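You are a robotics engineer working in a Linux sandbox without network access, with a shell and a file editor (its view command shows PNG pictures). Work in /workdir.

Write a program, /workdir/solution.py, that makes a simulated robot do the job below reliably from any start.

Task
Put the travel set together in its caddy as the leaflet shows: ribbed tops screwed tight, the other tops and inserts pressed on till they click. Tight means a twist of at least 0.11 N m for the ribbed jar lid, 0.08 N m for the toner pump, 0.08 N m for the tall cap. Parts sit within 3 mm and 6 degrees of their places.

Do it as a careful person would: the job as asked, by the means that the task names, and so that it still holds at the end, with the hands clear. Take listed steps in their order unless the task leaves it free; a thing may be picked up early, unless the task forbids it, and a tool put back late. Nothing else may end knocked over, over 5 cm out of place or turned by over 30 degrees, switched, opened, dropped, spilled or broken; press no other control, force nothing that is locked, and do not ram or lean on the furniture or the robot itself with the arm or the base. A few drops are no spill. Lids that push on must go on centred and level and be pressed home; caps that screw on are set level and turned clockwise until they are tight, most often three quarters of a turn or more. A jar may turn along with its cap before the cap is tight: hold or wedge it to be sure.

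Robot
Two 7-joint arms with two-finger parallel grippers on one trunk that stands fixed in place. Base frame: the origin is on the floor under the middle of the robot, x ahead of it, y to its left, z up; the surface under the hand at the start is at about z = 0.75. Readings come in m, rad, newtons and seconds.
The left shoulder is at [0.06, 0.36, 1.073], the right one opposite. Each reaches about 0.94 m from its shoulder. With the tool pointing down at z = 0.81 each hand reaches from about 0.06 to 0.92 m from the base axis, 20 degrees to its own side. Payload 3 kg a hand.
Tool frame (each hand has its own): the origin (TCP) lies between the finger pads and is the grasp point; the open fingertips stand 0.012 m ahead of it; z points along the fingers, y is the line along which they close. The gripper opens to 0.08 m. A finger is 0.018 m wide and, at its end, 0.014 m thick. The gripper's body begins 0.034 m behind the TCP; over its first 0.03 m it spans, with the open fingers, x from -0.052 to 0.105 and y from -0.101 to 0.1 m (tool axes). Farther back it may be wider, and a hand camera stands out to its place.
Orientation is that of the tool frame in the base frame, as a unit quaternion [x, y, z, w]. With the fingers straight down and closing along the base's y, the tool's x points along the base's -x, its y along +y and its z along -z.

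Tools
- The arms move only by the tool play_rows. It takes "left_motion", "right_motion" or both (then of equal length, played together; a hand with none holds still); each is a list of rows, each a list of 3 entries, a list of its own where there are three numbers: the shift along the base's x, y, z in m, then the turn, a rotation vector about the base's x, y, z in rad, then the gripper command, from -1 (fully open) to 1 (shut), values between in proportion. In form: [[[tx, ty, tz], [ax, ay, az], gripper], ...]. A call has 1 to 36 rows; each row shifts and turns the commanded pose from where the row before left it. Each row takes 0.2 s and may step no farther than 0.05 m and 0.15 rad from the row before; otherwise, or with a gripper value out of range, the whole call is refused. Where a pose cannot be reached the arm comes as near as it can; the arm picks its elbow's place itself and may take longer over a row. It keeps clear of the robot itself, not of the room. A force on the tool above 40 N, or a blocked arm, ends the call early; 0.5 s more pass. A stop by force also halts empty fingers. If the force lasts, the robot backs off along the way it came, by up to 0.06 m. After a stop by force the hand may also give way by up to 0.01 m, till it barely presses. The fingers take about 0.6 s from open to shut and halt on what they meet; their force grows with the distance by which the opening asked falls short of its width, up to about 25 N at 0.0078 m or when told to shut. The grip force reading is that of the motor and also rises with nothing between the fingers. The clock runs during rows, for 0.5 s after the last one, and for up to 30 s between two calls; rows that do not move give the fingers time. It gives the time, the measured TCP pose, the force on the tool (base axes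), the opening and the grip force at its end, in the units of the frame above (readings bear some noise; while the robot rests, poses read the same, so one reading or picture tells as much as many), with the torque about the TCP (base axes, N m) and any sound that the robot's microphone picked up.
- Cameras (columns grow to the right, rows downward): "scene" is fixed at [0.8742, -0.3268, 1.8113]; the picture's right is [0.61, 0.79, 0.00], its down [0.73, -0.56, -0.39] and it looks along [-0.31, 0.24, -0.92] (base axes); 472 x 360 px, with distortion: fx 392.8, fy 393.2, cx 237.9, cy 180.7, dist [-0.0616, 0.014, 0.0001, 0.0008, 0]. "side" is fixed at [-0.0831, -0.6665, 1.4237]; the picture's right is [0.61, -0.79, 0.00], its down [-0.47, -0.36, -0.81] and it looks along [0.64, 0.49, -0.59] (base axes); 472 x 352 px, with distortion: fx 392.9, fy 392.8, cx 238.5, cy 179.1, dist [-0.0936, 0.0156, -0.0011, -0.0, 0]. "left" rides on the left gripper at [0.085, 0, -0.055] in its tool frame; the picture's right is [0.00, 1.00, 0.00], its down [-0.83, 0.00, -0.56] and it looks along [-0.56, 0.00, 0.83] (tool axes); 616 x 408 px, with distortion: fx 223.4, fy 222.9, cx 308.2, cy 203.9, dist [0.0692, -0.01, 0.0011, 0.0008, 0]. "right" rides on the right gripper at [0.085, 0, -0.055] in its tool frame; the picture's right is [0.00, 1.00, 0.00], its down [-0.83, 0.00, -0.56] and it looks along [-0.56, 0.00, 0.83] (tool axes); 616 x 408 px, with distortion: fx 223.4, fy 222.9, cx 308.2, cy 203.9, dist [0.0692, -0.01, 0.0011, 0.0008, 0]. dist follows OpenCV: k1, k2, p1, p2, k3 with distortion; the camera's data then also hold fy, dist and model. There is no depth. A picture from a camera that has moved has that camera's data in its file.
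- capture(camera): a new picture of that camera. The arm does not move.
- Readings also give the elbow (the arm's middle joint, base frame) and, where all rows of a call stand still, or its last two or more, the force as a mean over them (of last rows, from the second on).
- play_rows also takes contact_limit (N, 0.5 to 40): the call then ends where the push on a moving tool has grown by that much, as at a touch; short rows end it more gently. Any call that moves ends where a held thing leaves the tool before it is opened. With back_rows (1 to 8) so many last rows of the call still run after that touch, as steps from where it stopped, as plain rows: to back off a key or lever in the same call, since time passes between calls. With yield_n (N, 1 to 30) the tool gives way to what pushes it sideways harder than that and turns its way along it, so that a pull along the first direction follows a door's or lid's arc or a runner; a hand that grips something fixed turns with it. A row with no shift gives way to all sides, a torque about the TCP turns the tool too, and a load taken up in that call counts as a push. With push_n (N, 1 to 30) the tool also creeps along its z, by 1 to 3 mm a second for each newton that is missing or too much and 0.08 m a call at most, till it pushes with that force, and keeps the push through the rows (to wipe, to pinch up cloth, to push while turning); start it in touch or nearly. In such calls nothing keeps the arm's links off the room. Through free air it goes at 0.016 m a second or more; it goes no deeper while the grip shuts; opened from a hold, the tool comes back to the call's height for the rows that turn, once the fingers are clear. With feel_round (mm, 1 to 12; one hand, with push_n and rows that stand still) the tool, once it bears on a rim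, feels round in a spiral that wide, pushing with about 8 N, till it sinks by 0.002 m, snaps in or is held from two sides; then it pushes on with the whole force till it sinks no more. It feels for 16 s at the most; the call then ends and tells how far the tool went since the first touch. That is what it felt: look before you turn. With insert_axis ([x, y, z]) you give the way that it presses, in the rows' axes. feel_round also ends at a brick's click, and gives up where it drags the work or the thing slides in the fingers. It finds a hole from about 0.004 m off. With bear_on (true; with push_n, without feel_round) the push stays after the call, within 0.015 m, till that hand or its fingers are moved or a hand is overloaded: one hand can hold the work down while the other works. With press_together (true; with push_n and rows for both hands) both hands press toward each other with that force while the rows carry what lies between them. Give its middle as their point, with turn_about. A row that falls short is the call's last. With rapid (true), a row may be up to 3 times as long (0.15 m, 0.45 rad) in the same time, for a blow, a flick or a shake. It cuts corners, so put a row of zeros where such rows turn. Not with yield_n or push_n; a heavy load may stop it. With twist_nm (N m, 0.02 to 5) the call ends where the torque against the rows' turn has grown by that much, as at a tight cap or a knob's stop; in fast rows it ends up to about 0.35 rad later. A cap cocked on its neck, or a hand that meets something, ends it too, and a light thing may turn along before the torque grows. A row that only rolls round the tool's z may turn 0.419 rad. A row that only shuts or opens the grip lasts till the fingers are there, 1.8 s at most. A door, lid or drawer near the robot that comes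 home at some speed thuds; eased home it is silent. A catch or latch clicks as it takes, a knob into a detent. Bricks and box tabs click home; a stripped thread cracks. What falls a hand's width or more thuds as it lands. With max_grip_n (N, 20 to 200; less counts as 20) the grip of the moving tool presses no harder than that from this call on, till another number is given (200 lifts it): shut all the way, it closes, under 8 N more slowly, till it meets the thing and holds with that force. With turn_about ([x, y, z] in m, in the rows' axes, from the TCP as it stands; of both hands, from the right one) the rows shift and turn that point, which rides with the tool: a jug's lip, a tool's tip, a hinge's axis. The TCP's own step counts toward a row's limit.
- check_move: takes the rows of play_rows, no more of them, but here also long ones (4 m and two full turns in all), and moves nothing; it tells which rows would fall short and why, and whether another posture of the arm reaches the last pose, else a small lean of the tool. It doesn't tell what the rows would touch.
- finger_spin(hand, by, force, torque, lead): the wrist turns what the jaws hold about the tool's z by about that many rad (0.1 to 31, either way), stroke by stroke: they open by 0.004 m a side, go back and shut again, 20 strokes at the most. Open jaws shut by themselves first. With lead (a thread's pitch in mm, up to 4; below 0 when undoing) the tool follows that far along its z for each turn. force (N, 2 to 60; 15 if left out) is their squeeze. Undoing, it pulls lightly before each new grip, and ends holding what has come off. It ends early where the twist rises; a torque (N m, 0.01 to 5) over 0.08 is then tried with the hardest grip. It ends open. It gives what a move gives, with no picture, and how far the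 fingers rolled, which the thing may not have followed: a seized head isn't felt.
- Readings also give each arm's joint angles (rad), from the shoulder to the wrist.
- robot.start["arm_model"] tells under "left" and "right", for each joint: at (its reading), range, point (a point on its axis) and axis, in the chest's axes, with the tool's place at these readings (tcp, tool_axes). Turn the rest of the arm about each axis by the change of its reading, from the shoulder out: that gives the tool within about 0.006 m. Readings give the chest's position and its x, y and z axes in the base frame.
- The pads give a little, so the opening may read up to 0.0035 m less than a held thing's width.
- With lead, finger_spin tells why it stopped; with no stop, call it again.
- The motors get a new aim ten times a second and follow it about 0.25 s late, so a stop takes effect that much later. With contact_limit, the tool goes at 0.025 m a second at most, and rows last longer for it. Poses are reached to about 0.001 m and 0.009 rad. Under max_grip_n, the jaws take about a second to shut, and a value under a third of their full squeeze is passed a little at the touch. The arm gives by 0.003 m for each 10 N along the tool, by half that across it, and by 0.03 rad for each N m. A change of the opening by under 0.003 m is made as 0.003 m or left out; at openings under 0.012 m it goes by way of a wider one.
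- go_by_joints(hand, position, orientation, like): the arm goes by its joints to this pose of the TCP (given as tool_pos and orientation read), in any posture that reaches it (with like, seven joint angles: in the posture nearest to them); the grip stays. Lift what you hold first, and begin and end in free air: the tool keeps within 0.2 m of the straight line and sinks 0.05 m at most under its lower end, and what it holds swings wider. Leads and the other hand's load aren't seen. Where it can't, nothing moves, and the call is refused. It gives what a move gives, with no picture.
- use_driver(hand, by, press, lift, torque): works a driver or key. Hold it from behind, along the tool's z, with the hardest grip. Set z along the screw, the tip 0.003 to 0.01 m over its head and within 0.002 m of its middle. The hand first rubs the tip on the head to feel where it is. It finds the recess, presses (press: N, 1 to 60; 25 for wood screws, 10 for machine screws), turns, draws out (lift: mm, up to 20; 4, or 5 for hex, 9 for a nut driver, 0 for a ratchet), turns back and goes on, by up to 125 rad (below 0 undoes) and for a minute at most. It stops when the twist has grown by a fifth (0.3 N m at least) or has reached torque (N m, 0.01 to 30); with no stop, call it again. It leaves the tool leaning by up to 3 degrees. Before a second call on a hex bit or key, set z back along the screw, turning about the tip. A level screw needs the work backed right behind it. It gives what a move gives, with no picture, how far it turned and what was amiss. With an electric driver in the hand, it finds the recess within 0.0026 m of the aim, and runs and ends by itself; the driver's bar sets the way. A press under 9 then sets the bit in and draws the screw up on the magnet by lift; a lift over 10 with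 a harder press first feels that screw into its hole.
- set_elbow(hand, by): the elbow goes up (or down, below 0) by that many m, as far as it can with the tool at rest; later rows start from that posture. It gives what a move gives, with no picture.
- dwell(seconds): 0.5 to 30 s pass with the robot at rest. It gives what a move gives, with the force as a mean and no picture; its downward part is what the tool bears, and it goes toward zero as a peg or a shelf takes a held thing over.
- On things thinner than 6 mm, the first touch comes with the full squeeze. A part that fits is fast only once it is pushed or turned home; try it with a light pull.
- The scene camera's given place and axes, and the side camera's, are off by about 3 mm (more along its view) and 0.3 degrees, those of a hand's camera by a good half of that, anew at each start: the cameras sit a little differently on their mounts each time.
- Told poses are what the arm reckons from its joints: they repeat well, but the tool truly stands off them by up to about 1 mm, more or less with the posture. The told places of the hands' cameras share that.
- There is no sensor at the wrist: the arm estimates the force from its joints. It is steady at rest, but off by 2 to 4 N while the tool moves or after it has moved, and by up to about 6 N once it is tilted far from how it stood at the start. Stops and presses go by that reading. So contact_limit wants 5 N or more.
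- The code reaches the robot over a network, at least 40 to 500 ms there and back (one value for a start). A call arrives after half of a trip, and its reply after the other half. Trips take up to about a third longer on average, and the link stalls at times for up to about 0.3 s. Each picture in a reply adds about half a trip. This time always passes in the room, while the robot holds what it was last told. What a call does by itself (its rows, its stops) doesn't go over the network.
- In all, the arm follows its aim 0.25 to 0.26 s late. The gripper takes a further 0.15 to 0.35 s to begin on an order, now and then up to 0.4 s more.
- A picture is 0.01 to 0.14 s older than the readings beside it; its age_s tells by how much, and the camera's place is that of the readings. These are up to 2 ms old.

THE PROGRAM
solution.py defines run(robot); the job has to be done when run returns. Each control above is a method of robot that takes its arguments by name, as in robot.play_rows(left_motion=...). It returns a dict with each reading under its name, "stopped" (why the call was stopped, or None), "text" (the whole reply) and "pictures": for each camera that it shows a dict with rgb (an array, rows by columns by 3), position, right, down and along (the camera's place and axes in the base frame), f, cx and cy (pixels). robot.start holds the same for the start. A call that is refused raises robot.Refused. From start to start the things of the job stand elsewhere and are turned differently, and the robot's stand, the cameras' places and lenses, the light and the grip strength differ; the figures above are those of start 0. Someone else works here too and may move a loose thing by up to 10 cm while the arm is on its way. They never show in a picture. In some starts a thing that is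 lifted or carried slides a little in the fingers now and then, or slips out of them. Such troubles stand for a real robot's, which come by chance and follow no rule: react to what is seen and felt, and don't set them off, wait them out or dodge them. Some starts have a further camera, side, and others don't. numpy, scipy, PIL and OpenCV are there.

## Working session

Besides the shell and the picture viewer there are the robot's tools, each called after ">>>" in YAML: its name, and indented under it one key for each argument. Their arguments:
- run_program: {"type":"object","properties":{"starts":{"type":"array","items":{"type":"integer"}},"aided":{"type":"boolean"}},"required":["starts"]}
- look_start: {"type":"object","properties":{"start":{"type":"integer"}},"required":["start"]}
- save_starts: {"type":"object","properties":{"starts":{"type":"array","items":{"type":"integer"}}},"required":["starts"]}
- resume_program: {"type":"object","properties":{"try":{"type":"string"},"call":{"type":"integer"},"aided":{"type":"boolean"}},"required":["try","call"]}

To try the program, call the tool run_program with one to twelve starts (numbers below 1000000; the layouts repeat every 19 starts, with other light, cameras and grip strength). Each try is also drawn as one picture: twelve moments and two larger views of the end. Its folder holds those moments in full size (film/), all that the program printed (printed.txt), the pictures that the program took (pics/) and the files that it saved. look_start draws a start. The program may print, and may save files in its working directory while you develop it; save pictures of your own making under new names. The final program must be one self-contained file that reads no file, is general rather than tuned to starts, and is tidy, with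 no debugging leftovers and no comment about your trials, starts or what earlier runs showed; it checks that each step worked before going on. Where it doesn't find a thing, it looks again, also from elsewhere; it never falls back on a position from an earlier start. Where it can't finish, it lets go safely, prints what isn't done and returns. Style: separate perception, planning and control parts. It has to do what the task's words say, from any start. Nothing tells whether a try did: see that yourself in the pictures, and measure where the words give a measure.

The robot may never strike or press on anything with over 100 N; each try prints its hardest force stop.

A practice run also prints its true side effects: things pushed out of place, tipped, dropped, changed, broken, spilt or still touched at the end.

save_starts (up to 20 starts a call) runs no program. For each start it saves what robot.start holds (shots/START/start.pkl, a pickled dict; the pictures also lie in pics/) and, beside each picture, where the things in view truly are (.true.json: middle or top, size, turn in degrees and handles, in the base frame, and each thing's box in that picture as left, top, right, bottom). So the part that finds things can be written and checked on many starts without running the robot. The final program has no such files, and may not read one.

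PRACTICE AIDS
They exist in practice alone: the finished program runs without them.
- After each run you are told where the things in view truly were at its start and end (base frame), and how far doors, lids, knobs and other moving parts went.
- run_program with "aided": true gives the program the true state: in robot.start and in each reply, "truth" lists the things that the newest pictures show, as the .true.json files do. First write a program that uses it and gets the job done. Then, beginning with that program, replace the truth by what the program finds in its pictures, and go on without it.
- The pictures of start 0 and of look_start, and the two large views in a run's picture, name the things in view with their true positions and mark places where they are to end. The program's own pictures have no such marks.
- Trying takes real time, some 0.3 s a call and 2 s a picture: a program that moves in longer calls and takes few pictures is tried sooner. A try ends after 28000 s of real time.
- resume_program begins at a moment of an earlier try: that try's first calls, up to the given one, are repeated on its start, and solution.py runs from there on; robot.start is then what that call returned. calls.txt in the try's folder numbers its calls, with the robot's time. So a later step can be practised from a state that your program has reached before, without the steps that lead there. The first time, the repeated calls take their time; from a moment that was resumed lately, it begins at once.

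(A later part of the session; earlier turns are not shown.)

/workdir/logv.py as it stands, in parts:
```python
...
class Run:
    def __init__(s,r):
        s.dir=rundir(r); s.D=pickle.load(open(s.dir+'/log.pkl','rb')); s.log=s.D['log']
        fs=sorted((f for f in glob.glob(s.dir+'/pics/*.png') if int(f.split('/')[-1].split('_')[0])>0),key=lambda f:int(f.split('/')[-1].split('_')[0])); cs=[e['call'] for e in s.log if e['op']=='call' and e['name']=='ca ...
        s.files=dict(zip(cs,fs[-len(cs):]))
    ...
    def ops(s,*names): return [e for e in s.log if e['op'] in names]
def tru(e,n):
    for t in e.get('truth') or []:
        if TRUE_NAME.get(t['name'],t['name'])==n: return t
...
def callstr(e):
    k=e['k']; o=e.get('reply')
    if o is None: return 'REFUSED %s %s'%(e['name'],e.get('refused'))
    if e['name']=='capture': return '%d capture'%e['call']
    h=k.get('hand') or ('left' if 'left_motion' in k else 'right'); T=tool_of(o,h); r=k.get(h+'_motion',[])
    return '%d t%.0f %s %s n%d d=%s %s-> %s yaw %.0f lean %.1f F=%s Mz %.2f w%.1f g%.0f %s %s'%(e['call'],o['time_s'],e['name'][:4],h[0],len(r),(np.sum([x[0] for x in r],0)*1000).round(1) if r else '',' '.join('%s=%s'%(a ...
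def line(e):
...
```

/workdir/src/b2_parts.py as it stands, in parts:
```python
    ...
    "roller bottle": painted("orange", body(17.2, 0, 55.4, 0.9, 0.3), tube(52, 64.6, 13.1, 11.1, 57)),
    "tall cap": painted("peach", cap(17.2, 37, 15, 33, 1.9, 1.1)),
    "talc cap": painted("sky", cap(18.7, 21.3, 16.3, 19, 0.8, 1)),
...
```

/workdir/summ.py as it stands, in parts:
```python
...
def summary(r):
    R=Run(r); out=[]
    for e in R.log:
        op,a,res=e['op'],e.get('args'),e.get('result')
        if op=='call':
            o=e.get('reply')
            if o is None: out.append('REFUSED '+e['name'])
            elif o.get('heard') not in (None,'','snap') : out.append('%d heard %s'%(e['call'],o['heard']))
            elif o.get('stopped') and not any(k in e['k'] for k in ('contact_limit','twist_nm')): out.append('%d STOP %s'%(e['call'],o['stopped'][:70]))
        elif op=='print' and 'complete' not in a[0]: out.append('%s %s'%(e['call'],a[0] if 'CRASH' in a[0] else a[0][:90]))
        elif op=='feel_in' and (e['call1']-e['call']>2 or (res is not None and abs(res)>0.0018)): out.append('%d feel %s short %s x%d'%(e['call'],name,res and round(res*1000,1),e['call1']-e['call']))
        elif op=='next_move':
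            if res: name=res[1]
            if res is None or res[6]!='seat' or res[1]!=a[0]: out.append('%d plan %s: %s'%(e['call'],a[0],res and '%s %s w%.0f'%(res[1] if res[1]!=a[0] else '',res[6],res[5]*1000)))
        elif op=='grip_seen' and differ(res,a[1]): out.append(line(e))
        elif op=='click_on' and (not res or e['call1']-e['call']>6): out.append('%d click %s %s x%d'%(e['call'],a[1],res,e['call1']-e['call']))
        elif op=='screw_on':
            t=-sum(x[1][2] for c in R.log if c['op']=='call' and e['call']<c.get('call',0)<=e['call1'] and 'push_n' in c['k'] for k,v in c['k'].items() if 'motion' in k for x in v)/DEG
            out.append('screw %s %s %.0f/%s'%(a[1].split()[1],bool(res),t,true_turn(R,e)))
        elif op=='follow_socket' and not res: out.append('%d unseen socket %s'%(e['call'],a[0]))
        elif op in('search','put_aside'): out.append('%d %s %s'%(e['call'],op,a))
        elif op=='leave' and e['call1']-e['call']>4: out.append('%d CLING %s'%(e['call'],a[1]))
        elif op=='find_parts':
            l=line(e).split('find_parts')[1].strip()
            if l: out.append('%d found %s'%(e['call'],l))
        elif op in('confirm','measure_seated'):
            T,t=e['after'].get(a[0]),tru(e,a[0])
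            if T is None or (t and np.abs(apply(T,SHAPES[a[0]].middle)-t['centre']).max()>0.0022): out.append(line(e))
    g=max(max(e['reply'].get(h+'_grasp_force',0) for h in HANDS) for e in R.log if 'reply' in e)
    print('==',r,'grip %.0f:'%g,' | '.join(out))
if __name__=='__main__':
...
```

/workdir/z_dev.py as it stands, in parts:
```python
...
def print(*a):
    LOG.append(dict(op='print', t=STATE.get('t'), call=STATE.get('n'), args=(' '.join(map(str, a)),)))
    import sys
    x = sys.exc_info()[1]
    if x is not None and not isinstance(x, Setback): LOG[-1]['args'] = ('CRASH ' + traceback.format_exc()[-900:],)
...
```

```bash
cd /workdir && cat > t_cling.py <<'EOF'
from logv import *
import collections
cnt=collections.Counter()
for d in sorted(glob.glob('runs/03[1-9]_start*')+glob.glob('runs/04*_start*')):
    if not os.path.exists(d+'/log.pkl'): continue
    r=d.split('/')[1].replace('_start','_')
    R=Run(r); calls={e['call']:e for e in R.log if e['op']=='call' and 'call' in e}
    for e in R.ops('leave'):
        n=e['args'][1]; h=e['args'][0]; cnt[n]+=1
        ws=[round(calls[c]['reply'][h+'_width']*1000) for c in range(e['call']+1,e['call1']+1) if c in calls and h+'_width' in calls[c]['reply']]
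        if n=='tall cap' or e['call1']-e['call']>4:
            nxt=[c['reply'] for k,c in calls.items() if k>e['call1'] and c['name']=='capture' and tru(c['reply'],n)]
            t=nxt and tru(nxt[0],n)
            print(r,e['call'],n,ws,'grip %.0f'%calls[e['call']]['reply'].get(h+'_grasp_force',0),t and (t['centre'],t['tilt']))
print(cnt)
EOF
timeout 500 python t_cling.py; for s in 3 69 70 66 68; do python summ.py 35_$s; done
```

```text
033_3 966 tall cap [34, 67, 67, 27] grip 42 ([0.415, -0.012, 0.831], 0)
033_39 467 tall cap [44, 44, 26] grip 30 ([0.509, -0.395, 0.774], 0)
033_39 513 tall cap [34, 66, 66, 26] grip 30 ([0.492, -0.015, 0.831], 0)
033_42 547 tall cap [34, 66, 66, 26] grip 39 ([0.663, -0.025, 0.831], 0)
033_43 516 tall cap [34, 66, 66, 26] grip 42 ([0.637, -0.178, 0.831], 0)
033_44 555 tall cap [34, 66, 66, 26] grip 35 ([0.526, -0.01, 0.831], 0)
033_46 487 tall cap [34, 66, 66, 26] grip 34 ([0.584, -0.13, 0.831], 0)
033_47 509 tall cap [34, 67, 67, 27] grip 27 ([0.585, -0.089, 0.831], 0)
033_50 650 tall cap [34, 53, 53, 26] grip 40 ([0.623, 0.032, 0.831], 0)
033_52 518 tall cap [34, 66, 66, 26] grip 31 ([0.63, -0.121, 0.831], 0)
033_53 492 tall cap [35, 62, 62, 26] grip 41 ([0.639, -0.187, 0.831], 0)
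033_55 589 tall cap [34, 52, 52, 26] grip 30 ([0.477, -0.045, 0.831], 0)
034_13 567 tall cap [34, 66, 66, 26] grip 38 ([0.393, -0.073, 0.831], 0)
034_40 465 tall cap [34, 67, 67, 27] grip 43 ([0.591, -0.104, 0.831], 0)
034_44 492 tall cap [34, 66, 66, 26] grip 36 ([0.527, -0.006, 0.831], 0)
034_46 486 tall cap [34, 66, 66, 26] grip 34 ([0.582, -0.13, 0.831], 0)
034_48 467 tall cap [34, 66, 66, 26] grip 29 ([0.585, -0.074, 0.831], 0)
034_49 480 tall cap [34, 52, 52, 26] grip 28 ([0.62, -0.077, 0.831], 0)
034_50 528 tall cap [34, 52, 52, 26] grip 40 ([0.622, 0.034, 0.831], 0)
034_53 517 tall cap [34, 62, 62, 26] grip 41 ([0.64, -0.187, 0.831], 0)
034_54 491 tall cap [34, 67, 67, 26] grip 37 ([0.625, -0.019, 0.831], 0)
034_55 528 tall cap [34, 53, 53, 26] grip 31 ([0.477, -0.044, 0.831], 0)
034_56 473 tall cap [34, 66, 66, 26] grip 23 ([0.612, -0.084, 0.831], 0)
035_3 535 tall cap [34, 67, 67, 27] grip 44 ([0.461, -0.13, 0.831], 0)
035_53 479 tall cap [34, 66, 66, 26] grip 40 ([0.64, -0.187, 0.831], 0)
035_57 490 tall cap [35, 66, 66, 26] grip 37 ([0.616, -0.168, 0.831], 0)
035_58 717 tall cap [66, 66, 26] grip 42 ([0.484, -0.264, 0.774], 0)
035_58 786 tall cap [66, 66, 26] grip 42 ([0.486, 0.141, 0.773], 90)
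035_58 811 tall cap [66, 66, 26] grip 42 ([0.409, -0.279, 0.776], 5)
035_58 865 tall cap [67, 67, 26] grip 42 ([0.45, 0.134, 0.774], 0)
035_58 1305 tall cap [34, 67, 67, 27] grip 42 ([0.499, -0.016, 0.831], 0)
035_61 523 tall cap [34, 53, 53, 26] grip 28 ([0.663, -0.023, 0.831], 0)
035_62 596 tall cap [34, 66, 66, 26] grip 43 ([0.636, -0.177, 0.831], 0)
035_64 486 tall cap [34, 66, 66, 26] grip 23 ([0.588, -0.141, 0.831], 0)
035_66 539 tall cap [34, 66, 66, 26] grip 30 ([0.586, -0.089, 0.831], 0)
035_68 581 tall cap [34, 53, 53, 26] grip 28 ([0.586, -0.04, 0.817], 56)
035_69 543 tall cap [35, 62, 62, 26] grip 30 ([0.615, 0.048, 0.831], 0)
035_70 727 tall cap [34, 66, 66, 26] grip 35 ([0.394, -0.072, 0.831], 0)
035_71 492 tall cap [34, 66, 66, 26] grip 43 ([0.632, -0.12, 0.831], 0)
Counter({'toner pump': 134, 'narrow cover': 113, 'square jar': 78, 'jar lid': 67, 'brush handle': 50, 'talc shaker': 48, 'roller bottle': 48, 'wide cover': 44, 'balm cap': 44, 'toner bottle': 41, 'sifter': 41, 'ball holder': 41, 'lip balm': 40, 'brush head': 39, 'tall cap': 39, 'talc cap': 37, 'cream refill': 35, 'roller ball': 35, 'pump button': 31})
== 35_3 grip 44: 115 t235 grip_seen cream refill d=[-1.8 -0.1  6.9] rot 0.1 | 116 feel cream refill short -1.9 x1 | 125 Setback: the wide cover is not quite where it seemed to be. | screw lid True 567/449 z800 | 228 heard thud | 228 Setback: the talc shaker slipped out of the fingers. | 228 search ('talc shaker',) | 236 found talc shaker e=[ 0.7 -0.  -0.2] tilt 90/90 | 236 plan talc shaker:  floor w65 | 244 Setback: the fingers did not get hold of the talc shaker. | 244 plan talc shaker:  floor w65 | 250 Setback: the talc shaker is not quite where it seemed to be. | 250 plan talc shaker:  floor w65 | 258 Setback: the fingers did not get hold of the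 talc shaker. | 258 plan talc shaker:  floor w65 | 275 plan talc shaker:  floor w38 | 381 plan toner pump:  stand w27 | screw pump True 565/541 z815 | screw cap True 565/450 z831 | 540 plan narrow cover:  floor w26 | 550 t1131 grip_seen narrow cover d=[ 0.9  0.  -1.9] rot 0.0 | 555 plan narrow cover:  floor w26 | 589 click narrow cover True x7
== 35_69 grip 31: 75 t172 grip_seen square jar d=[-0.5  0.1  4. ] rot 0.0 | 86 t198 confirm brush head False: p=[ 696. -361.  768.] tilt 0 -> none | 86 Setback: the brush head has been moved. | 86 search ('brush head',) | 92 found brush head p=[ 667. -316.  768.] tilt 0 | screw lid True 485/450 z800 | 205 unseen socket jar lid | 213 unseen socket jar lid | 225 unseen socket talc shaker | 241 plan roller bottle:  floor w34 | 248 Setback: the fingers met something on their way to the roller bottle. | 248 plan roller bottle:  floor w34 | 252 Setback: the roller bottle is not quite where it seemed to be. | 252 plan roller bottle:  floor w34 | 266 plan roller bottle:  floor w34 | 270 Setback: the roller bottle is not quite where it seemed to be. | 270 plan roller bottle:  floor w34 | 358 plan toner pump:  floor w27 | 372 plan toner pump:  stand w27 | screw pump True 635/539 z815 | screw cap True 565/450 z831 | 561 click narrow cover True x7
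== 35_70 grip 36: 27 plan brush handle: talc shaker floor w38 | 31 t88 confirm talc shaker False: e=[ 75.7 -52.3  -0.3] tilt 0/0 -> none | 31 Setback: the talc shaker has been moved. | 31 search ('talc shaker',) | 37 found talc shaker e=[-0.6 -0.4 -0.6] tilt 0/0 | 37 plan brush handle:  shove w36 | 46 search ('brush handle',) | 55 found brush handle e=[ 0.   0.2 -0.3] tilt 90/90 | 55 plan brush handle:  floor w54 | 69 plan brush handle:  floor w23 | 73 Setback: the brush handle is not quite where it seemed to be. | 73 plan brush handle:  floor w23 | 143 plan brush head:  floor w31 | 194 plan wide cover:  floor w32 | 221 t474 grip_seen wide cover d=[-18.    0.   -3.4] rot 61.1 | 221 Setback: the wide cover cannot be brought to its place as it is held. | 221 put_aside ('right',) | 232 Setback: the wide cover is not quite where it seemed to be. | 243 t519 grip_seen wide cover d=[ 2.1 -0.   3.6] rot 10.3 | 247 t524 grip_seen wide cover d=[12.2 -0.  -8.4] rot 35.5 | 251 t531 grip_seen wide cover d=[ 6.3 -0.   3.2] rot 7.8 | 256 feel wide cover short 16.8 x13 | 270 Setback: the wide cover is upside down. | 270 put_aside ('right',) | 272 t569 grip_seen wide cover d=[-8.   0.   1.2] rot 47.5 | 272 Setback: the wide cover cannot be brought to its place as it is held. | 274 t571 grip_seen wide cover d=[-4.   0.   2.3] rot 0.0 | 279 plan wide cover:  floor w32 | 283 Setback: the wide cover is not quite where it seemed to be. | 283 plan wide cover:  floor w32 | 297 plan wide cover:  floor w32 | REFUSED go_by_joints | REFUSED go_by_joints | 366 feel jar lid short 0.3 x3 | screw lid True 465/451 z800 | 435 feel roller bottle short 0.6 x3 | 501 plan toner pump:  floor w27 | 515 plan toner pump:  stand w27 | screw pump True 655/540 z815 | 694 feel tall cap short 1.6 x3 | screw cap True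 630/450 z831 | REFUSED go_by_joints | REFUSED go_by_joints | REFUSED go_by_joints | 736 Setback: the right arm cannot change its posture. | 751 feel narrow cover short 0.2 x3
== 35_66 grip 31: screw lid True 465/450 z800 | 218 plan roller bottle:  floor w34 | 234 plan roller bottle:  floor w34 | 238 Setback: the roller bottle is not quite where it seemed to be. | 238 plan roller bottle:  floor w34 | 244 t494 confirm roller bottle True: e=[0.8 0.1 0.8] tilt 89/90 -> e=[-8.3  0.  -0.8] tilt 90/90 | 244 Setback: the roller bottle is not quite where it seemed to be. | 244 plan roller bottle:  floor w34 | 252 Setback: the roller bottle is not quite where it seemed to be. | 252 plan roller bottle:  floor w34 | 306 plan sifter:  floor w32 | 362 plan toner pump:  floor w27 | 378 plan toner pump:  stand w27 | screw pump True 595/539 z815 | screw cap True 565/449 z831 | 558 feel narrow cover short 1.3 x3
== 35_68 grip 29: 27 plan brush handle:  floor w23 | 31 t81 confirm brush handle True: e=[-0.1  0.5  1.2] tilt 53/51 -> e=[-0.5  0.8  2.6] tilt 53/51 | 51 STOP stopped in row 7 (right hand): the held thing left the tool; the comma | 51 Setback: the brush handle slipped out of the fingers. | 51 search ('brush handle',) | 57 found brush handle e=[ 0.7 -1.  -0.1] tilt 90/90 | 57 plan brush handle:  floor w23 | 82 t167 grip_seen brush handle d=[ 1.3 -0.2 -1.8] rot 0.0 | 136 t262 grip_seen brush head d=[ 1.4 -0.  -1.9] rot 0.0 | 137 feel brush head short 1.5 x13 | 178 Setback: the wide cover is not quite where it seemed to be. | 191 t360 grip_seen wide cover d=[-15.9   0.   -1.2] rot 58.0 | 191 Setback: the wide cover cannot be brought to its place as it is held. | 191 put_aside ('right',) | 220 plan balm cap:  floor w20 | 226 plan balm cap:  floor w20 | 271 feel jar lid short 0.3 x5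 | screw lid True 465/450 z800 | 374 t704 grip_seen sifter d=[-18.4  -0.    5.2] rot 61.6 | 374 Setback: the sifter cannot be brought to its place as it is held. | 374 put_aside ('right',) | 388 Setback: the sifter is not quite where it seemed to be. | 424 plan toner pump:  stand w27 | screw pump True 585/539 z815 | screw cap True 600/442 z817 | 586 t1101 measure_seated tall cap none | 586 unseen socket tall cap | 588 t1102 measure_seated tall cap none | 588 unseen socket tall cap
```

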